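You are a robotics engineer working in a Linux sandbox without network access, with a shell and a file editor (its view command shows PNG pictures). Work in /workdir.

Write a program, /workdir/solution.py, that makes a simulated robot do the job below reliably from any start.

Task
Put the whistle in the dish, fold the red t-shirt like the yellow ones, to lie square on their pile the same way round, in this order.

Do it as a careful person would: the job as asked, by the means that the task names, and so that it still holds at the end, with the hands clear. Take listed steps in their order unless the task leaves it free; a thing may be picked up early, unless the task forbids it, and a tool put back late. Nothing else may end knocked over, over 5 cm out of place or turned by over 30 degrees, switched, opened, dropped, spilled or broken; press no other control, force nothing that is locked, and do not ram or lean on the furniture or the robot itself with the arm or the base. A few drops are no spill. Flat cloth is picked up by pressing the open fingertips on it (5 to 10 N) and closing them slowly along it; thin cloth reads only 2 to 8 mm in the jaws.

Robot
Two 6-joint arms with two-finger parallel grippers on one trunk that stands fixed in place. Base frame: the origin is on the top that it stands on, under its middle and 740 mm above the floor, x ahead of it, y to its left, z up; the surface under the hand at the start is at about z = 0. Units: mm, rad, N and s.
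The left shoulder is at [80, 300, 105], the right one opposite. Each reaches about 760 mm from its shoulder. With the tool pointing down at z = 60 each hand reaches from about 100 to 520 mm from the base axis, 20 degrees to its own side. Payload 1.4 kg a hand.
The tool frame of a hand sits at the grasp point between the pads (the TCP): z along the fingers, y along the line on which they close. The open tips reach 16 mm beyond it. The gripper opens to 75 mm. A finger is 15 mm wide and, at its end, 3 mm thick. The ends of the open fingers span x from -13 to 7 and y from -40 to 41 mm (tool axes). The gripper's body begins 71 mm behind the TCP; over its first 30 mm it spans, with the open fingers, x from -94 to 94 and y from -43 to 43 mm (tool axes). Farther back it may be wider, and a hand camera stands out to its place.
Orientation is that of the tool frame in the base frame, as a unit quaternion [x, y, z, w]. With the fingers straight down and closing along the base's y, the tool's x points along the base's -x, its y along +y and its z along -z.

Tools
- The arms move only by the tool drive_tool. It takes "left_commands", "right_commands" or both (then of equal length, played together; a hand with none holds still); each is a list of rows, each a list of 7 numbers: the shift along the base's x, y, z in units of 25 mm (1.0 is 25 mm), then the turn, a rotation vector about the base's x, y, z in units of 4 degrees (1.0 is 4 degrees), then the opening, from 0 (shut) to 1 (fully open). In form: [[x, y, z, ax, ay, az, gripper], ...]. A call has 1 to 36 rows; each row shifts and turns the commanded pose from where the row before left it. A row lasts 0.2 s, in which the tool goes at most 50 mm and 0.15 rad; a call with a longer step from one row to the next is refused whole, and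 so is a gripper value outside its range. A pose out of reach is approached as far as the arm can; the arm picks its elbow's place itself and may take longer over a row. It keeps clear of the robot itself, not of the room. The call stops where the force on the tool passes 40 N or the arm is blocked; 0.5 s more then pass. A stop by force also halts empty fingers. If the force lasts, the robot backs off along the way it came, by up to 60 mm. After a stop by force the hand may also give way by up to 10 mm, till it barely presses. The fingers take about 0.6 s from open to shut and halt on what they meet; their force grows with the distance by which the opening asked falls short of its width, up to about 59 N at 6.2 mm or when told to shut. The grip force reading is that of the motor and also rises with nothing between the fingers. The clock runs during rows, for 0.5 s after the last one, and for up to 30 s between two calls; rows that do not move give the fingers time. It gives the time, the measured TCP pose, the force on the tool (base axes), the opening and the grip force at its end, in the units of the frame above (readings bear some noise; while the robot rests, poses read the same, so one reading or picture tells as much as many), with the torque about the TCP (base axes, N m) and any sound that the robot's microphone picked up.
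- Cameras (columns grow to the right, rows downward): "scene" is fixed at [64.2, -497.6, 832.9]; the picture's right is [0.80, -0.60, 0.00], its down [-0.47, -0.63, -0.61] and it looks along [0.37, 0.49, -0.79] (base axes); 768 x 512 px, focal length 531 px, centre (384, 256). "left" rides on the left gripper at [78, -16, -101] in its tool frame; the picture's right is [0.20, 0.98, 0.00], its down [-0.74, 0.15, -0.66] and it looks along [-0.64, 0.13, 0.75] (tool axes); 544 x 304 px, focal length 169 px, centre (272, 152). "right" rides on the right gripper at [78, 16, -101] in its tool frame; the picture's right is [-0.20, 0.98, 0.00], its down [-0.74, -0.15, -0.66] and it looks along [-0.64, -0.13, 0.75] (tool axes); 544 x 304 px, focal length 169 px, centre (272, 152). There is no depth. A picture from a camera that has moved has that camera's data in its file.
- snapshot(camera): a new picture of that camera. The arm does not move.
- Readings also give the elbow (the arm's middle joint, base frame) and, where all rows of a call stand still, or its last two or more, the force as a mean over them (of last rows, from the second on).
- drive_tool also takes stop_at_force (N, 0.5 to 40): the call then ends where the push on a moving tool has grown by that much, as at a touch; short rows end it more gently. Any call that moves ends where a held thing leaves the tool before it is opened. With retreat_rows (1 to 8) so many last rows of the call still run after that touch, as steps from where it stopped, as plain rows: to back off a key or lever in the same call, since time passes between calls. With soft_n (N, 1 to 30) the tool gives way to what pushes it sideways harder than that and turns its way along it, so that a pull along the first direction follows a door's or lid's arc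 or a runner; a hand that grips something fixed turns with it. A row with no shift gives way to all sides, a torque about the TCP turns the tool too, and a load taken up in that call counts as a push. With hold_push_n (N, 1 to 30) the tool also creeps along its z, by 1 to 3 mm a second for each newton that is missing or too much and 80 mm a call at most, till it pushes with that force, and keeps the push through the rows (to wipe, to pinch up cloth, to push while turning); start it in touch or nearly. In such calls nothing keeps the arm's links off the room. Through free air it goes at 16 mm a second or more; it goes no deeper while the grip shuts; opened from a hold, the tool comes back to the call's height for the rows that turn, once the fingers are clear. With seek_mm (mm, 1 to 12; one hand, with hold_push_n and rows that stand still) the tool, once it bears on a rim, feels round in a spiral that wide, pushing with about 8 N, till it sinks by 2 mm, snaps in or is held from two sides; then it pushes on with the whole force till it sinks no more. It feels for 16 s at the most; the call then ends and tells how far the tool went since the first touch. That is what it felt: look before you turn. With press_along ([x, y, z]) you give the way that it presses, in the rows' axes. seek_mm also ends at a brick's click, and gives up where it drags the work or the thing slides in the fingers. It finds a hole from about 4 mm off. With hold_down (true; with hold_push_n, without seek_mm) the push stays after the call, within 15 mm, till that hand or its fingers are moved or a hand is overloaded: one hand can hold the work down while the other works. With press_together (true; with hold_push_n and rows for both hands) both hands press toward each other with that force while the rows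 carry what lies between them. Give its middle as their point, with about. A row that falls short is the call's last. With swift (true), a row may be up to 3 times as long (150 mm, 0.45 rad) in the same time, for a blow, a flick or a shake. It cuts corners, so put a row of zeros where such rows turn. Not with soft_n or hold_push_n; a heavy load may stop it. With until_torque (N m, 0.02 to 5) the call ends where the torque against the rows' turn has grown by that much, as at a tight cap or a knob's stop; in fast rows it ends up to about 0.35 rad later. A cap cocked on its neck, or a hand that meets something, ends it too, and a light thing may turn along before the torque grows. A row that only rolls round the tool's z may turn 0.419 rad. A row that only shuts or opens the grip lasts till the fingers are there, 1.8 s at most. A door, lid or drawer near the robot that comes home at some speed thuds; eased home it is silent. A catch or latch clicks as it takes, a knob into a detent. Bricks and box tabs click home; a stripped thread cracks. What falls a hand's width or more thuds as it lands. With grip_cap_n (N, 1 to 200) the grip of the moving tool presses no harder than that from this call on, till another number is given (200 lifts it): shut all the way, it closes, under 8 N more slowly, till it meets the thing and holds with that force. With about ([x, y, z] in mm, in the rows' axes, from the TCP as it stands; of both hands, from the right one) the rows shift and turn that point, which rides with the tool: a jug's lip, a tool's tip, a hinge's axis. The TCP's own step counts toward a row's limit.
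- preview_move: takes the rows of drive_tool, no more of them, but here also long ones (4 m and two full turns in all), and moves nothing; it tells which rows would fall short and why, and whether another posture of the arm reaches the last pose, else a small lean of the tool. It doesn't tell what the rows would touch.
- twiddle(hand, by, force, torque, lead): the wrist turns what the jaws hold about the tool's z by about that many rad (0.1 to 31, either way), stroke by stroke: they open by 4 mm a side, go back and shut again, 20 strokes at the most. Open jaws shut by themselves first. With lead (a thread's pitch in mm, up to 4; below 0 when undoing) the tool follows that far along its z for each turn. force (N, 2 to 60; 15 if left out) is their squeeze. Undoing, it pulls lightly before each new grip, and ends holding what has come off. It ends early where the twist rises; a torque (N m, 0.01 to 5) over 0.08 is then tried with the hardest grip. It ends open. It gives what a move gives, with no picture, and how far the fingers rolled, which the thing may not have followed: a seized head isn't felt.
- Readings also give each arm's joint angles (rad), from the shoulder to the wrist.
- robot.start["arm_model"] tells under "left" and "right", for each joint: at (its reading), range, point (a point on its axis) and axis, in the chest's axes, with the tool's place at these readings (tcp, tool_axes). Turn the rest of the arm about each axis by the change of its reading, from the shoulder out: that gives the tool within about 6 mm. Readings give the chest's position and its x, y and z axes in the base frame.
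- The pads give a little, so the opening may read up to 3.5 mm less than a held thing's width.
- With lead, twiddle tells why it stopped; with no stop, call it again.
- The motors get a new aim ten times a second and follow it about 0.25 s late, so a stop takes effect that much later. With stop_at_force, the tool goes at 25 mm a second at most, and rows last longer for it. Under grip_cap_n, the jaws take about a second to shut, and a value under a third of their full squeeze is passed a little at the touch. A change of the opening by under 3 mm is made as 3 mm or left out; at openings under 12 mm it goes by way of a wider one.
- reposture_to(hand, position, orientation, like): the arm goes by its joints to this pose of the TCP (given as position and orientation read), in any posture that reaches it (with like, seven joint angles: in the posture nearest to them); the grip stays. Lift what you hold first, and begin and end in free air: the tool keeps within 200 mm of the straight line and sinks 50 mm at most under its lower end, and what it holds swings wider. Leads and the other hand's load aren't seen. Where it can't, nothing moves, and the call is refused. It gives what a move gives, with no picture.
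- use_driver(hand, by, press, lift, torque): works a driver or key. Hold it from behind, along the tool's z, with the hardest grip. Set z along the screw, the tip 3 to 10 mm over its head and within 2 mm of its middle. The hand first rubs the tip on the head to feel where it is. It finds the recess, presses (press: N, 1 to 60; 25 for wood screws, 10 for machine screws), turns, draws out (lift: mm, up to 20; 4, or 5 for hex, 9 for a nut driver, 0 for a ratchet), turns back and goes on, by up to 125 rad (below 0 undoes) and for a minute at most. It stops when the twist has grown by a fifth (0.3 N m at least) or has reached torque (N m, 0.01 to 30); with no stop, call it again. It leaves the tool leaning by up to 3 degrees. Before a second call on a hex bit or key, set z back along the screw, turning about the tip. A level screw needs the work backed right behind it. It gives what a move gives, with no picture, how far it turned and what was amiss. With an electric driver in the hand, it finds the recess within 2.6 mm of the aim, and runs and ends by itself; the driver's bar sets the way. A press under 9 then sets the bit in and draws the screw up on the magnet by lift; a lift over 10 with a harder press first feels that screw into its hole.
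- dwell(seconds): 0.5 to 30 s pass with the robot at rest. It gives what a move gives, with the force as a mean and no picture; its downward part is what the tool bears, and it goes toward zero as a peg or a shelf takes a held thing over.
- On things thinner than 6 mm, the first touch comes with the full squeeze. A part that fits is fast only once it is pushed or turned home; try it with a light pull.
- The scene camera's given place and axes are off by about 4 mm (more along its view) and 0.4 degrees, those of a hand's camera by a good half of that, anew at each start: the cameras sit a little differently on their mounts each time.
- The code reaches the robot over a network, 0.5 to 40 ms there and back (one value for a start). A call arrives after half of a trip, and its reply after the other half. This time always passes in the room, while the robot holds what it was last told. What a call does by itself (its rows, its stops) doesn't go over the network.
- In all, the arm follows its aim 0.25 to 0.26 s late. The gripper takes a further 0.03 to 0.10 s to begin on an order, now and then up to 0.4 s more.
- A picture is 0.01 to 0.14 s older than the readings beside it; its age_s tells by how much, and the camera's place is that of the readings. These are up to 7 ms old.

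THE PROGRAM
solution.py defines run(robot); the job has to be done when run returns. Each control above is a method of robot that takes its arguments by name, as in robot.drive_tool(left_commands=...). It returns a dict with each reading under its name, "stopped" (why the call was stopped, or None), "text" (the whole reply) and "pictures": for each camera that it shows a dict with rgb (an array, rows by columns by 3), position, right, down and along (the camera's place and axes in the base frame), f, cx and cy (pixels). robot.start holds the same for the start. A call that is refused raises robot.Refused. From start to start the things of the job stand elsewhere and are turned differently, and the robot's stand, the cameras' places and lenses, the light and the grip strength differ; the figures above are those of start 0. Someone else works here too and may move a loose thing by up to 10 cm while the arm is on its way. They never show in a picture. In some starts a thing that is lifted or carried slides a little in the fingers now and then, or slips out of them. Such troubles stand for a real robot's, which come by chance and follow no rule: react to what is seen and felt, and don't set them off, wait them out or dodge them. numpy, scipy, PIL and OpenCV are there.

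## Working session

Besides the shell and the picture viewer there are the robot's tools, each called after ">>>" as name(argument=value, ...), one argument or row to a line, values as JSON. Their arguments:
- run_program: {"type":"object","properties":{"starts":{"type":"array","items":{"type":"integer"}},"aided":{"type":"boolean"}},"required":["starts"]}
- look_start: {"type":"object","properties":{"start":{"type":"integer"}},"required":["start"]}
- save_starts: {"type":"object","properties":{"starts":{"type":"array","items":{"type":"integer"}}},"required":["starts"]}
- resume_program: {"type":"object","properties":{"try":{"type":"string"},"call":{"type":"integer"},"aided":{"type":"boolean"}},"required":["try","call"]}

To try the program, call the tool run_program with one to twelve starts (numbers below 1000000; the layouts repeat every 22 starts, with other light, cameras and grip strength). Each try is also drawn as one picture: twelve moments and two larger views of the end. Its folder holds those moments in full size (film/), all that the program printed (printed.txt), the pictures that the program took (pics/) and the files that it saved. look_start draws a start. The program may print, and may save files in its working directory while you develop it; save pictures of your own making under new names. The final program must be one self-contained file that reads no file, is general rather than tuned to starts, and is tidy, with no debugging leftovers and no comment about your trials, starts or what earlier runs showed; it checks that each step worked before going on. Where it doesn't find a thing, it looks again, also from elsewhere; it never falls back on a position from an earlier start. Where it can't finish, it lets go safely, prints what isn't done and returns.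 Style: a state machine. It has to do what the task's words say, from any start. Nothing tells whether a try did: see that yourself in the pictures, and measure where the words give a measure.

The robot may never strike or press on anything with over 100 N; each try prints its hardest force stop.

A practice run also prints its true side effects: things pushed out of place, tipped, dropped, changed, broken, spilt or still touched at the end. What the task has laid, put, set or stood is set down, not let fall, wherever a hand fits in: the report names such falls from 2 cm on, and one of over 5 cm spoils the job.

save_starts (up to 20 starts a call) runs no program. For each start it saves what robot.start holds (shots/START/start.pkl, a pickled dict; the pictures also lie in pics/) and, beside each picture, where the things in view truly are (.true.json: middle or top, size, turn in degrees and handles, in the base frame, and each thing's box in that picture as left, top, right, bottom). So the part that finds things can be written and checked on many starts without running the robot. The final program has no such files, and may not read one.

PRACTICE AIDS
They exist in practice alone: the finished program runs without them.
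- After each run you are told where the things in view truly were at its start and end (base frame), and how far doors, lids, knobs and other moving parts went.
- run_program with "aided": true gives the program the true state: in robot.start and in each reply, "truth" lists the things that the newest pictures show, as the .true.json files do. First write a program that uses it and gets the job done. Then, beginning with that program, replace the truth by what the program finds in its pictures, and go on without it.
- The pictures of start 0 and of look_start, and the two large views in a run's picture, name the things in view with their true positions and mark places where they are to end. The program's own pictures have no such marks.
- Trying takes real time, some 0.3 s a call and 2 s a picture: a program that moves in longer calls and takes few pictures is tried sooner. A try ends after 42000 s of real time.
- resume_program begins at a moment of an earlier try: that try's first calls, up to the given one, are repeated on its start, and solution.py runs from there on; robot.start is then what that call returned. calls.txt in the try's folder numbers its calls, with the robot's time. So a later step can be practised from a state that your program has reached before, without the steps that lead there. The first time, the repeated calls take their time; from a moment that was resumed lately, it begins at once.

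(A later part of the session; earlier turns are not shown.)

View /workdir/dev/m0.png

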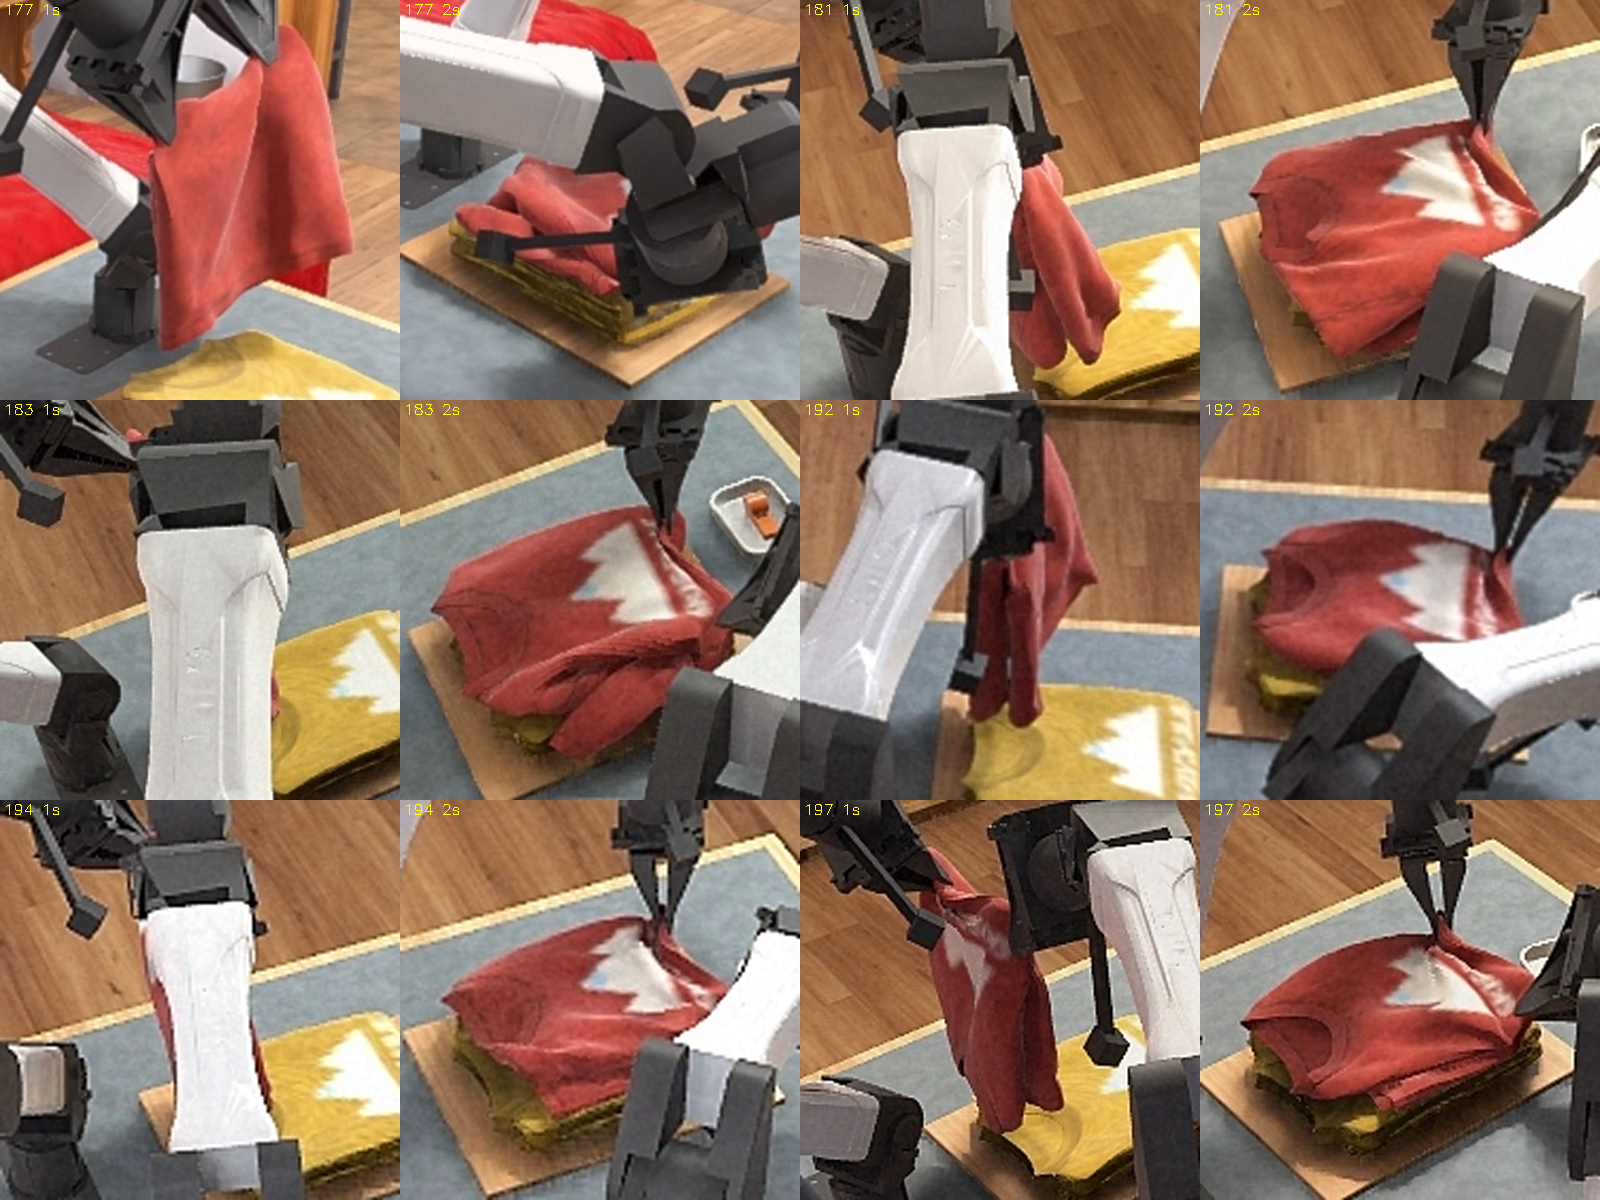

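```bash
cd /workdir && ls && wc -l src/*.py dev/trace.py && cat dev/mk.sh dev/res.sh && ls runs | tail -20
```

```text
dev
pics
runs
shots
solution.py
src
start0
  140 src/base.py
  611 src/job.py
  167 src/motion.py
  212 src/plan.py
  174 src/shirt.py
   60 src/things.py
  223 src/vision.py
   65 dev/trace.py
 1652 total
#!/bin/bash
cd /workdir; cat src/base.py src/plan.py src/motion.py src/vision.py src/things.py src/shirt.py src/job.py dev/armmodel.py dev/trace.py "$@" > solution.py
#!/bin/bash
# res.sh "last step" "states to stop at" "NAME=value,..."
cd /workdir; echo "RESUME=['$1']; STOP_AT='${2:-drag_out lay}'.split(); SET=dict($3)" > /tmp/cfg.py; dev/mk.sh /tmp/cfg.py dev/res.py $4
053_start162
053_start163
053_start164
053_start165
053_start167
053_start169
053_start171
053_start174
054_start176
054_start177
054_start178
054_start181
054_start183
054_start185
054_start188
054_start189
054_start190
054_start192
054_start194
054_start197
```

```bash
cd /workdir && cat src/base.py src/plan.py
```

```text
import contextlib
from collections import namedtuple

import cv2
import numpy as np
from scipy import ndimage, optimize
from scipy.spatial.transform import Rotation

HANDS = ("left", "right")
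X, Y, UP = np.eye(3)
OPEN_MM, TIP_MM = 75.0, 16.0


def vec(*values):
    return np.array(values, float)


def at_height(point, z):
    return vec(point[0], point[1], z)


def norm(v):
    return np.linalg.norm(v, axis=-1)


def unit(v):
    return np.asarray(v, float) / max(norm(v), 1e-9)


def heading(angle):
    return np.stack([np.cos(angle), np.sin(angle), np.zeros_like(angle, float)], axis=-1)


def bearing(v):
    return np.arctan2(v[..., 1], v[..., 0])


def wrap(angle, period=2 * np.pi):
    return (angle + period / 2) % period - period / 2


def other(hand):
    return "left" if hand == "right" else "right"


def turn(rotvec):
    return Rotation.from_rotvec(rotvec).as_matrix()


def turn_between(r0, r1):
    return Rotation.from_matrix(r1 @ r0.T).as_rotvec()


def tool_frame(azimuth, lean=0.0):
    """Fingers down, leaning toward the azimuth and closing across it."""
    angles = np.stack(np.broadcast_arrays(azimuth, np.pi - lean), axis=-1)
    return Rotation.from_euler("ZY", angles).as_matrix()


def gap(centres, radii, other_centres, other_radii):
    """Least distance between two sets of balls; leading axes are kept."""
    distances = norm(centres[..., :, None, :] - other_centres[..., None, :, :])
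    return (distances - radii[:, None] - other_radii).min(axis=(-1, -2))


class Kinematics:
    """One arm: yaw, three parallel pitch joints, wrist swing and tool roll. Takes stacks of poses."""

    UPPER, FORE, WRIST, BEND = 264.0, 252.2, 74.0, 0.2402
    SHOULDER = (20.0, 105.0)
    TOOL = vec(44.0, 0.0, 166.3)
    # Balls that stand for the arm: on its base (height), on its links (link, along it, outward) and on the hand (tool frame).
    BASE_BALLS = {30: 45, 65: 45}
    LINK_BALLS = {(0, 0, 0): 50, (0, 53, 0): 45, (0, 106, 0): 42, (0, 158, 0): 42, (0, 211, 0): 44, (0, 264, 0): 52,
                  (1, 35, 45): 54, (1, 88, 41): 39, (1, 140, 26): 37, (1, 200, 12): 45, (1, 253, 0): 46,
                  (2, 52, 63): 34, (2, 80, 69): 33, (2, 71, 0): 40}
    HAND_BALLS = {(-44, 0, -128): 33, (-54, 5, -92): 38, (-76, 22, -70): 23, (-76, -22, -70): 23, (-18, 22, -70): 23,
                  (-18, -22, -70): 23, (84, 18, -107): 20, (45, 11, -115): 14, (12, 6, -122): 14,
                  (-25, 0, -38): 28, (-3, 0, 0): 15}
    RADII = vec(*BASE_BALLS.values(), *LINK_BALLS.values(), *HAND_BALLS.values())

    def __init__(self, hand, model):
        self.sign = -1.0 if hand == "left" else 1.0
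        self.base = at_height(model["point"][0], 0.0)
        limits = np.delete(np.array(model["range"]), 2, axis=0)
        limits[0] = np.sort(self.sign * limits[0])
        limits[2, 0] = self.BEND + 0.4
        limits[4] -= np.pi / 2
        self.low, self.high = limits.T

    def from_readings(self, angles):
        q = np.delete(np.array(angles, float), 2)
        q[4] -= np.pi / 2
        q[[0, 4, 5]] *= self.sign
        return q

    def links(self, q):
        """Shoulder, elbow, wrist, swing joint and TCP, and the tool's axes."""
        yaw, lift, elbow, wrist, swing, roll = np.moveaxis(q, -1, 0)
        out = heading(yaw)
        points = [self.base + self.SHOULDER[0] * out + self.SHOULDER[1] * UP]
        pitches = (lift, lift + elbow - self.BEND, lift + elbow + wrist)
        for length, pitch in zip((self.UPPER, self.FORE, self.WRIST), pitches):
            points.append(points[-1] + length * (np.sin(pitch)[..., None] * out + np.cos(pitch)[..., None] * UP))
        axes = (turn(yaw[..., None] * UP)
                @ Rotation.from_euler("YXZ", np.stack([pitches[2], swing, roll], axis=-1)).as_matrix())
        return points + [points[-1] + axes @ self.TOOL], axes

    def forward(self, q):
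        points, axes = self.links(q)
        return points[-1], axes

    def inverse(self, position, axes):
        """Joint angles for a pose, and their least margin to the limits (< 0: out of reach)."""
        swing = position - axes @ self.TOOL - self.base
        yaw = bearing(swing)
        out = np.einsum("...i,...ij->...j", heading(yaw), axes)
        side = np.einsum("...i,...ij->...j", heading(yaw + np.pi / 2), axes)
        pitch = wrap(np.arctan2(out[..., 2], axes[..., 2, 2]) - 0.75 * np.pi) + 0.75 * np.pi
        r = norm(swing[..., :2]) - self.SHOULDER[0] - self.WRIST * np.sin(pitch)
        z = swing[..., 2] - self.SHOULDER[1] - self.WRIST * np.cos(pitch)
        cosine = (r * r + z * z - self.UPPER ** 2 - self.FORE ** 2) / (2 * self.UPPER * self.FORE)
        elbow = np.arccos(np.clip(cosine, -1, 1))
        lift = np.arctan2(r, z) - np.arctan2(self.FORE * np.sin(elbow), self.UPPER + self.FORE * np.cos(elbow))
        q = np.stack([yaw, lift, elbow + self.BEND, pitch - lift - elbow - self.BEND,
                      -np.arcsin(np.clip(side[..., 2], -1, 1)), np.arctan2(side[..., 0], side[..., 1])], axis=-1)
        margin = np.minimum(q - self.low, self.high - q).min(axis=-1) - np.maximum(cosine - 1, 0)
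        return q, np.minimum(margin, norm(swing[..., :2]) / 300)

    def azimuth(self, position):
        return bearing(position - self.base)

    def balls(self, q):
        """Centres of balls of RADII that stand for the arm, from its base to the fingertips."""
        points, axes = self.links(q)
        ways = [(b - a) / norm(b - a)[..., None] for a, b in zip(points, points[1:4])]
        backs = [np.cross(way, heading(q[..., 0] + np.pi / 2)) for way in ways]
        return np.stack([0 * points[0] + self.base + z * UP for z in self.BASE_BALLS]
                        + [points[k] + along * ways[k] + out * backs[k] for k, along, out in self.LINK_BALLS]
                        + [points[-1] + axes @ vec(x, self.sign * y, z) for x, y, z in self.HAND_BALLS], axis=-2)


class Stuck(Exception):
    """A step could not be planned or did not work."""


class Pose(namedtuple("Pose", "position axes grip")):
    @classmethod
    def from_tip(cls, tip, axes, grip):
        return cls(tip - TIP_MM * axes[..., 2], axes, grip)

    @property
    def tip(self):
        return self.position + TIP_MM * self.axes[..., 2]


Shortlist = namedtuple("Shortlist", "index costs joints balls")
Grasp = namedtuple("Grasp", "pose follow azimuth bearing")


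def flip_roll(run_bearing, direction):
    """How far a hand has to roll to follow an edge that it has taken when that is turned over in this direction."""
    return 2 * wrap(bearing(direction) - run_bearing)


class Block(namedtuple("Block", "centre yaw half top")):
    """An upright box on the table; half holds half of its length, which runs along yaw, and of its width."""

    def local(self, points):
        return (points - self.centre) @ turn(self.yaw * UP)

    def holds(self, points, margin=0.0):
        return (np.abs(self.local(points)[..., :2]) < self.half + margin).all(axis=-1)

    def corners(self):
        return self.centre + np.array([(1, 1, 0), (-1, 1, 0), (-1, -1, 0), (1, -1, 0)]) * vec(*self.half, 0) @ turn(-self.yaw * UP)


class Spot(namedtuple("Spot", "point bearing play run tilts")):
    """Where to take cloth. One fingertip runs along the table to the point, in the direction of the
    bearing (give or take play), while the other one stands on the cloth. The tool takes one of the tilts,
    the first if it can, so that the running finger stays down however thick the cloth is."""

    @classmethod
    def pinch(cls, point, bearing=0.0, play=np.pi):
        return cls(point, bearing, play, 17.0, (0.0,))

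    @classmethod
    def edge(cls, point, bearing, play=0.5, tilt=0.0):
        return cls(point, bearing, play, 39.0, (tilt, tilt / 2, 0.0) if tilt else (0.0,))


class Planner:
    """Picks tool orientations that are in reach and keep the arms clear of the room and of each other."""

    RADII = Kinematics.RADII
    TILTS = np.concatenate([np.zeros((1, 3))] + [
        np.radians(size) * heading(np.linspace(0, 2 * np.pi, min(3 + size // 2, 24), endpoint=False))
        for size in range(7, 100, 7)])
    TURNS = (turn(TILTS)[:, None] @ turn(np.outer((0, -0.4, 0.4), UP))).reshape(-1, 3, 3)
    TURN_COSTS = (norm(TILTS)[:, None] ** 2 + vec(0, 0.12, 0.12)).ravel()
    LEAST_RADIUS = ((120, 200, 280, 480), (92, 117, 141, 200))
    TRUNK = [Block(vec(0, 0, 0), 0.0, vec(25, 25), 900.0), Block(vec(0, 0, 0), 0.0, vec(45, 45), 130.0)]

    def __init__(self, model):
        self.kin = {h: Kinematics(h, model[h]) for h in HANDS}
        self.body = self.TRUNK + [Block(kin.base, 0.0, vec(38, 102), 68.0) for kin in self.kin.values()]
        self.blocks = []
        self.errors = dict.fromkeys(HANDS, 0)

    def balls(self, hand, joints):
        return self.kin[hand].balls(joints) + self.errors[hand]

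    def clearance(self, balls):
        """Least distance of an arm, fingers aside, from the table, the blocks and its own base."""
        centres, radii = balls[..., 6:-2, :], self.RADII[6:-2]
        distances = [centres[..., 2]]
        for block in self.body + self.blocks:
            distances.append(norm(np.maximum(np.abs(block.local(centres)) - vec(*block.half, block.top), 0)))
        return np.minimum((np.min(distances, axis=0) - radii).min(axis=-1),
                          gap(balls[..., 13:, :], self.RADII[13:], balls[..., :6, :], self.RADII[:6]))

    def crowding(self, balls, other_balls):
        """A cost for the two arms coming close."""
        distance = gap(balls[..., 2:, :], self.RADII[2:], other_balls[..., 2:, :], self.RADII[2:])
        return np.maximum(35 - distance, 0) / 11

    def risk(self, rows):
        """The worst cost for closeness along rows of poses of both hands; over 3 means a touch."""
        balls = [self.balls(h, kin.inverse(*(np.array([row[h][k] for row in rows]) for k in (0, 1)))[0])
                 for h, kin in self.kin.items()]
        return max(self.crowding(*balls).max(), *((12 - self.clearance(b).min()) / 8 for b in balls), 0)

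    def shortlist(self, hand, positions, axes, costs, count=180):
        """The cheapest of the candidate poses that suit one arm alone."""
        kin = self.kin[hand]
        joints, margin = kin.inverse(positions, axes)
        index = np.flatnonzero(margin > 0.05)
        if len(index) == 0:
            raise Stuck("a place is out of reach")
        index = index[np.argsort(costs[index])][:3 * count]
        balls = self.balls(hand, joints[index])
        costs = costs[index] + np.maximum(18 - self.clearance(balls), 0) / 10
        order = np.argsort(costs)[:count]
        return Shortlist(index[order], costs[order], joints[index[order]], balls[order])

    def pair(self, lists):
        """The cheapest entry of each hand's shortlist such that the arms stay apart, and the cost."""
        if len(lists) == 1:
            return {h: found.index[0] for h, found in lists.items()}, min(f.costs[0] for f in lists.values())
        left, right = lists["left"], lists["right"]
        best = (np.inf, 0, 0)
        for i, cost in enumerate(left.costs):
            if cost + right.costs[0] >= best[0]:
                break
            costs = cost + right.costs + self.crowding(right.balls, left.balls[i])
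            best = min(best, (costs.min(), i, costs.argmin()))
        return {"left": left.index[best[1]], "right": right.index[best[2]]}, best[0]

    def grasps(self, spots, goals, swing=0.0, over=None):
        """How each hand takes its spot, and the cost. On the hands' way to their goals the cloth is to
        swing round the vertical by so much and, if over gives a direction, to be turned over."""
        lists, found = {}, {}
        for hand, spot in spots.items():
            kin = self.kin[hand]
            tilt, lean, off, flip = (a.ravel() for a in np.meshgrid(
                spot.tilts, np.radians(np.arange(-32, 49, 8)), np.linspace(-1, 1, 7) * min(spot.play, 1.35),
                (-np.pi / 2, np.pi / 2)))
            own = kin.azimuth(spot.point)
            ahead, azimuth = heading(spot.bearing + off), own + wrap(spot.bearing + off + flip - own)
            last = azimuth + swing + (0 if over is None else flip_roll(spot.bearing + off, over))
            axes = turn(np.cross(ahead, UP) * tilt[:, None]) @ tool_frame(azimuth, lean)
            grip = max(0.45, (spot.run + 2) / OPEN_MM)
            to_lead = axes[:, :, 1] * np.sign(flip)[:, None] * (grip * OPEN_MM / 2 + 1)
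            positions = spot.point + 4 * UP - spot.run * ahead - TIP_MM * axes[:, :, 2] - to_lead
            costs = (1.8 * (spot.tilts[0] - tilt) + 2 * lean ** 2 + 0.2 * np.abs(off) / spot.play
                     + 0.05 * (azimuth - own) ** 2 + np.clip(np.abs(last - kin.azimuth(goals[hand])) - 1.7, 0, 1.5)
                     + 9.0 * (kin.inverse(positions, axes)[1] < 0.05) + (kin.inverse(positions + 45 * UP, axes)[1] < 0.03))
            follow = (spot.run * ahead + to_lead) * vec(1, 1, 0)
            lists[hand] = self.shortlist(hand, positions + follow, axes, costs)
            found[hand] = (positions, axes, grip, follow, azimuth, spot.bearing + off)
        picks, cost = self.pair(lists)
        result = {}
        for hand, k in picks.items():
            positions, axes, grip, *rest = found[hand]
            result[hand] = Grasp(Pose(positions[k], axes[k], grip), *(values[k] for values in rest))
        return result, cost

    def corrected(self, hand, grasp, shift, twist):
        """A grasp shifted, and turned by as much of a rotation vector as the arm can reach."""
        position = grasp.pose.position + shift
        for share in (1, 0.7, 0.4, 0):
            axes = turn(share * twist) @ grasp.pose.axes
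            if all(self.kin[hand].inverse(position + step, axes)[1] > 0 for step in (20 * UP, grasp.follow)):
                break
        return grasp._replace(pose=Pose(position, axes, grasp.pose.grip))

    def astride(self, hand, point, yaw, now, like=None):
        """Tool axes that close across the yaw at a point, the same way round as now if that will do:
        as upright as can be, or leaning like the given ones."""
        flip, lean, tilt = (a.ravel() for a in np.meshgrid((0, np.pi), np.radians(np.arange(-40, 41, 4)),
                                                           np.radians(np.arange(-28, 29, 4))))
        axes = turn(heading(yaw) * tilt[:, None]) @ tool_frame(yaw + flip, lean)
        costs = norm((axes[:, 2] - (-UP if like is None else like[2])) * vec(1, 3, 0))
        costs += 2.0 * (self.kin[hand].inverse(point + 40 * UP, axes)[1] < 0.05) + 0.15 * (axes[:, :, 1] @ now[:, 1] < 0)
        return axes[self.shortlist(hand, point, axes, costs).index[0]]

    def within_reach(self, hand, tip, room=0):
        """A place for the fingertips, shifted along x as far as the arm needs."""
        x, y, z = tip - self.kin[hand].base
        near, far = (np.interp(z, *self.LEAST_RADIUS) + room) ** 2 - y * y, 710 ** 2 - y * y - (z - 105) ** 2
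        return tip + X * (np.clip(x, np.sqrt(max(near, 0)), np.sqrt(max(far, 100 ** 2))) - x)

    def easy(self, hand, position, azimuth, tip=0):
        """Fingers down and tipped by a rotation vector, leaning outward the more the higher they are."""
        own = self.kin[hand].azimuth(position)
        lean = np.interp(position[2], (140, 470), (0, 1.25)) * heading(own - np.pi / 2)
        room = norm((position - self.kin[hand].base)[:2]) - np.interp(position[2], *self.LEAST_RADIUS)
        roll = np.interp(room, (0, 30), (0.95, 1.9))
        return turn(lean + tip) @ tool_frame(own + np.clip(azimuth - own, -roll, roll))

    def track(self, start, stops, hinges=None):
        """Poses with the fingertips at the stops and near their axes, with small steps of the joints between.
        For each stop, hinges may give a direction in the tool and the one in the room that it should keep to."""
        def turned(pose, turns):
            return Pose.from_tip(pose.tip, turns @ pose.axes, pose.grip)

        def costs(hand, k):
            if hinges is None:
                return self.TURN_COSTS
            own, wanted = hinges[k][hand]
            return 0.4 * self.TURN_COSTS + 4 * norm(self.TURNS @ stops[k][hand].axes @ own - wanted) ** 2

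        chosen, tracks = {}, {}
        lists = {h: [self.shortlist(h, *turned(stop[h], self.TURNS)[:2], costs(h, k)) for k, stop in enumerate(stops)]
                 for h in start}
        for hand in list(start) * len(start):
            joints, totals, links = self.kin[hand].inverse(*start[hand][:2])[0][None], np.zeros(1), []
            balls, others = [self.balls(hand, joints)] + [found.balls for found in lists[hand]], tracks.get(other(hand))
            for k, found in enumerate(lists[hand]):
                strides = ((found.joints[:, None] - joints) ** 2).sum(axis=-1)
                steps = totals + 1.5 * strides + 4 * np.minimum(strides, 1) ** 2
                links.append(steps.argmin(axis=1))
                totals, joints = steps.min(axis=1) + found.costs, found.joints
                if others:
                    totals += np.maximum(self.crowding(found.balls, others[k + 1]),
                                         self.crowding((found.balls + balls[k][links[k]]) / 2, (others[k + 1] + others[k]) / 2))
            picks = [totals.argmin()]
            for link in links[::-1]:
                picks.insert(0, link[picks[0]])
            chosen[hand], tracks[hand] = picks[1:], [b[pick] for b, pick in zip(balls, picks)]
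        return [{h: turned(stop[h], self.TURNS[lists[h][k].index[chosen[h][k]]]) for h in start} for k, stop in enumerate(stops)]
```

```bash
cd /workdir && cat src/motion.py dev/trace.py
```

```text
# Joint angles from which the hand cameras overlook the table: the first pair suits the shirt, the second the pile and the dish.
LOOKOUTS = ({"left": vec(0.19, 0.05, 0.91, 1.38, 0.93, -1.7), "right": vec(-1.25, -0.16, 1.25, 1.38, -0.39, 1.66)},
            {"left": vec(0.45, 0.08, 1.05, 1.32, 0.63, -1.65), "right": vec(-0.13, -0.16, 1.49, 1.32, -0.68, 1.43)},
            {"left": vec(-0.3, -0.2, 1.1, 1.38, 0.5, -1.5), "right": vec(-1.6, -0.3, 1.3, 1.38, -0.2, 1.6)},
            {"left": vec(-0.04, -0.18, 1.1, 1.33, -0.15, 1.65), "right": vec(-0.26, -0.23, 1.18, 1.31, 0.09, 1.72)})


class Arms:
    """Plays paths of tool poses on both arms and keeps the newest readings."""

    LINE, QUICK = (48.0, 0.14), (100.0, 0.3)

    def __init__(self, robot):
        self.robot = robot
        self.readings = robot.start
        self.plan = Planner(robot.start["arm_model"])
        self.kin = self.plan.kin
        self.grip = {h: min(self.width(h) / OPEN_MM, 1.0) for h in HANDS}
        self.aim = {h: self.pose(h) for h in HANDS}

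    def read(self, hand, name):
        return np.array(self.readings[f"{hand}_{name}"], float)

    def width(self, hand):
        return float(self.read(hand, "gripper_width"))

    def pose(self, hand):
        axes = Rotation.from_quat(self.read(hand, "orientation")).as_matrix()
        return Pose(self.read(hand, "position"), axes, self.grip[hand])

    def joints(self, hand):
        return self.kin[hand].from_readings(self.read(hand, "joint angles"))

    def path(self, goals, start=None, pace=LINE, by_joints=False):
        """Rows of poses that take the hands to their goals together."""
        start = start or self.aim

        def poses(hand, count):
            a, b, kin = start[hand], goals[hand], self.kin[hand]
            shares = np.arange(count + 1) / count
            if by_joints:
                qa, qb = kin.inverse(*a[:2])[0], kin.inverse(*b[:2])[0]
                return [Pose(*kin.forward(qa + (qb - qa) * s), b.grip) for s in shares]
            swing = turn_between(a.axes, b.axes)
            return [Pose(a.position + (b.position - a.position) * s, turn(swing * s) @ a.axes, b.grip)
                    for s in shares]

        count = 1
        while True:
            tracks = {h: poses(h, count) for h in goals}
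            excess = max(max(norm(b.position - a.position) / pace[0],
                             norm(turn_between(a.axes, b.axes)) / pace[1])
                         for track in tracks.values() for a, b in zip(track, track[1:]))
            if excess <= 1:
                return [{h: tracks[h][k] for h in goals} for k in range(1, count + 1)]
            count = max(count + 1, int(count * excess))

    def through(self, stops, start=None, **how):
        """One path through several sets of goals."""
        rows = []
        for goals in stops:
            rows += self.path(goals, rows[-1] if rows else start, **how)
        return rows

    def commands(self, rows, start):
        result = {}
        for hand in rows[0]:
            track = [start[hand]] + [row[hand] for row in rows]
            result[f"{hand}_commands"] = [
                [*map(float, (b.position - a.position) / 25),
                 *map(float, np.degrees(turn_between(a.axes, b.axes)) / 4), float(b.grip)]
                for a, b in zip(track, track[1:])]
        return result

    def settle(self, hands, sunk=0.0):
        """Take the measured poses as the ones aimed at, or as lying so far over them."""
        self.aim.update(self.shifted(hands, -sunk * UP))

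    def play(self, rows, slack=45.0, **options):
        for first in range(0, len(rows), 36):
            part = rows[first:first + 36]
            commands = self.commands(part, self.aim)
            steps = np.abs(np.concatenate(list(commands.values())))
            long = norm(steps[:, :3]).max() > 1.98 or norm(steps[:, 3:6]).max() > 2.1
            self.readings = self.robot.drive_tool(**commands, **options, **({"swift": True} if long else {}))
            self.aim.update(part[-1])
            self.grip.update({h: p.grip for h, p in part[-1].items()})
            short = any(norm(self.pose(h).position - p.position) > slack for h, p in part[-1].items())
            if self.readings["stopped"] or short:
                self.settle(part[-1])
                raise Stuck(self.readings["stopped"] or "a hand fell short of its goal")

    def move(self, *stops, **how):
        self.play(self.through(stops, **how))

    def arrive(self, goals):
        """Make up for what the soft joints have left the hands short of their goals."""
        for _ in range(2):
            misses = {h: goal.tip - self.pose(h).tip for h, goal in goals.items()}
            if max(map(norm, misses.values())) > 4:
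                self.move({h: self.aim[h]._replace(position=self.aim[h].position + np.clip(0.9 * miss, -14, 14))
                           for h, miss in misses.items()}, pace=(8, 0.14))

    def shifted(self, hands, shift, grip=None):
        poses = {h: self.pose(h) for h in hands}
        return {h: Pose(p.position + shift, p.axes, p.grip if grip is None else grip) for h, p in poses.items()}

    def parked(self, hand):
        return Pose(*self.kin[hand].forward(LOOKOUTS[0][hand]), self.grip[hand])

    def travel(self, *stops):
        """Through free air by the joints: both arms together or, where that is safer, one after the other."""
        alone = {h: [{h: stop[h]} for stop in stops] for h in stops[0]}
        routes, costed = [[stops]], []
        for h in alone if len(alone) == 2 else ():
            routes += [[alone[h], alone[other(h)]], [[{h: self.parked(h)}], alone[other(h)], alone[h]]]
        for route in routes:
            legs, rows = [], [self.aim]
            for leg in route:
                legs.append(self.through(leg, rows[-1], pace=self.QUICK, by_joints=True))
                rows += [{**rows[-1], **row} for row in legs[-1]]
            costed.append((self.plan.risk(rows) + 0.4 * len(route), legs))
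        for leg in min(costed, key=lambda entry: entry[0])[1]:
            self.play(leg)
        self.settle(alone)

    def hover(self, poses, height, descent=90):
        """Bring the hands to so far over these poses, from above."""
        self.travel(*self.plan.track(poses, [{h: p._replace(position=p.position + z * UP) for h, p in poses.items()}
                                             for z in sorted({height, height + descent})])[::-1])

    def take(self, grasps):
        """Set the fingertips down and close them along the table."""
        down, press = {h: g.pose for h, g in grasps.items()}, dict(hold_push_n=6, press_along=[0, 0, -1], grip_cap_n=200)
        rows = self.path({h: p._replace(position=p.position + 22 * UP) for h, p in down.items()}, pace=(25, 0.14))
        self.play(rows + self.path(down, rows[-1], pace=(8.1, 0.14)), slack=50)
        rows = [{h: Pose(down[h].position + shut * (g.follow + g.pose.axes[:, 0]), down[h].axes, g.pose.grip * (1 - shut))
                 for h, g in grasps.items()} for shut in [0] * 7 + [0.25, 0.5, 0.75, 1, 1]]
        try:
            self.play(rows, slack=70, **press)
        except Stuck:
            if "left the tool" not in str(self.readings["stopped"]):
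                raise
            self.play([self.shifted(grasps, 0, 0.0)] * 4, **press)
        self.settle(grasps, 12.0)
        self.check_hold(grasps)

    def check_hold(self, hands):
        if min(self.width(h) for h in hands) < 0.75:
            raise Stuck("a hand is empty")

    def release(self, hands, grip=0.3, brushes=()):
        """Open a little, draw the fingers out along their length or brush the cloth's edge flat with them, and rise."""
        start = {h: self.aim[h]._replace(grip=grip) for h in hands}
        rows = [{h: p._replace(position=p.position - 0.6 * k * p.axes[:, 2]) for h, p in start.items()} for k in (1, 2, 3, 4)]
        away = {h: 38 * brushes[h] + 9 * UP if h in brushes else -30 * p.axes[:, 2] for h, p in start.items()}
        stops = self.plan.track(start, [{h: p._replace(position=p.position + away[h] + up * UP + self.outward(h, p) * share)
                                         for h, p in start.items()} for up, share in ((0, 0.4), (55, 1))])
        self.play(rows + self.through(stops, rows[-1], pace=(30, 0.2), by_joints=True), slack=80)
        self.settle(hands)

    def outward(self, hand, pose):
        """The shift that takes a hand out of the cramped ring round its arm's base."""
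        reach = (pose.position - self.kin[hand].base) * vec(1, 1, 0)
        return unit(reach) * max(160 - norm(reach), 0)

# ---- development only: logs every call and saves the readings with each picture
import time as _time, builtins as _b, json as _json, pickle as _pickle
_LOG=[]
def log(*a):
    if not _LOG: _LOG.append(open('log.txt','w'))
    _b.print(*map(_fmt,a),file=_LOG[0],flush=True)
def _fmt(v):
    if isinstance(v,Block): return f"<{v.centre[0]:.0f},{v.centre[1]:.0f} {np.degrees(v.yaw):.0f}d {2*v.half[0]:.0f}x{2*v.half[1]:.0f}>"
    if isinstance(v,dict): return '{'+' '.join(f'{k}:{_fmt(x)}' for k,x in v.items())+'}'
    if isinstance(v,(list,tuple,np.ndarray)): return '['+','.join(_fmt(x) for x in v)+']'
    if isinstance(v,(float,np.floating)): return f'{v:.0f}' if abs(v)>=20 or np.isinf(v) or v==round(v) else f'{v:.2f}'
    return str(v)
class Traced:
    def __init__(self,robot):
        self.r=robot; self.start=dict(robot.start); self.Refused=robot.Refused; self.w0=_time.time(); self.n=0; self.shots=0
        if 'left_position' not in self.start: self.start.update(robot.dwell(seconds=0.5))
        self.start.setdefault('arm_model',ARM_MODEL); self.last=self.start; self.truth=self.start.get('truth')
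    def __getattr__(self,name):
        def call(**k):
            r=getattr(self.r,name)(**k); self.n+=1
            if r.get('truth'): self.truth=r['truth']
            if name=='preview_move':
                if 'short' in r['text']: log('   preview:',r['text'].replace('\n',' / ')[:200])
            elif name=='snapshot':
                self.shots+=1
                _json.dump({k_:v for k_,v in self.last.items() if k_ not in ('pictures','text','arm_model','truth')}|{'truth':self.truth,'camera':k['camera']},open(f'state_{self.shots:03d}.json','w'))
                s=self.shirt()
                log(f"[{self.n}] snap {self.shots} {k['camera']}",{a:s[a] for a in ('own_corners','neck','lies_open','top_z') if a in s} if s and k['camera']=='scene' else '')
            else:
                self.last=r; hs=[h for h in HANDS if h+'_commands' in k] or HANDS
                extra=[l[:160] for l in r['text'].split('\n') if not l.startswith(('left_','right_','time','chest')) and 'joints allow' not in l]
                log(f"[{self.n}] w{_time.time()-self.w0:.0f} t{r['time']}",*[f"| {h[0]} {np.round(r[h+'_position']).astype(int).tolist()} F{np.round(r[h+'_force']).astype(int).tolist()} w{r[h+'_gripper_width']} g{r[h+'_grip_force']:.0f}" for h in hs],r['stopped'] or '',*extra)
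            return r
        return call
    def shirt(self):
        for t in self.truth or []:
            if t['name']=='red t-shirt': return t
MAX_STATES=80; MAX_ACTIONS=13; STOP_ON_PILE=True; SPREAD=10; RING=6; DEPTH=32; PART=1.03
def variant(job): return ''
def peek(job):
    log('PEEK',job.robot.shots+1)
    n=job.robot.shots+1; P={c:job.robot.snapshot(camera=c)['pictures'][c] for c in ('scene',)+HANDS}
    for p in P.values(): p['rgb']=cv2.imencode('.jpg',np.uint8(p['rgb']),[1,97])[1]
    _pickle.dump(dict(pics=P,pile=tuple(job.pile),neutral=job.eyes.neutral,readings={k:v for k,v in job.arms.readings.items() if k.startswith(HANDS)}),open(f'peek_{n:03d}.pkl','wb'))
def true_aside(job):
    s=job.robot.shirt(); y=[t for t in job.robot.start.get('truth') or job.robot.truth or [] if 'yellow' in t['name'] and t['centre'][2]>30]
    if not s or not y: return 0
    return (vec(*s['neck'])-y[0]['centre'])@heading(np.radians(y[0]['yaw']))
def dump(job,pictures,z=6):
    C,Q=(np.array(a) for a in zip(*(p.flatten(TABLE,z) for p in pictures))); W=Q[...,None]**3
    c=(C*W).sum(0)/(W.sum(0)+1e-12); im=np.uint8(np.clip(np.exp(c)*125-8,0,255)*(Q.max(0)>0)[...,None])
    job.dumps=getattr(job,'dumps',0)+1; f=job.fit; s=job.robot.shirt()
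    _pickle.dump(dict(im=im,colours=np.float16(c),quality=np.float16(Q.max(0)),history=list(job.history),failures=job.failures,truth=job.robot.truth,call=job.robot.n,
        outline=f.place(f.shape.outline),matched=f.matched,score=f.score,shape=f.shape.name,pile=tuple(job.pile),dish=tuple(job.dish),front=job.front,errors=job.eyes.errors,grain=np.float16(job.eyes.grain),weight=job.eyes.weight>0),open(f'look_{job.dumps:02d}.pkl','wb'))
    log('LOOK',job.dumps,'call',job.robot.n,job.history[-1:],f'{f.shape.name} {f.score:.2f} area {job.cloth.area:.0f} print {job.cloth.print.sum()*6.25:.0f} hidden {job.cloth.hidden:.2f} trust',[p.trust for p in pictures])

def poses(stops):
    for st in stops: log('     ',*[f"{h[0]} {_fmt(p.tip.round())} z{_fmt(p.axes[:,2].round(1))} y{_fmt(p.axes[:,1].round(1))}" for h,p in st.items()])
def where():
    import traceback,sys
    tb=sys.exc_info()[2]; names=[f.name for f in traceback.extract_tb(tb)][2:]
    while tb.tb_next: tb=tb.tb_next
    v=tb.tb_frame.f_locals
    return '@'+'>'.join(n for n in names if n[0]!='<')+(f" {v['hand']} {_fmt(np.reshape(v['positions'],(-1,3))[0])} {_fmt(v['axes'][0].T.round(1))}" if 'positions' in v else '')
```

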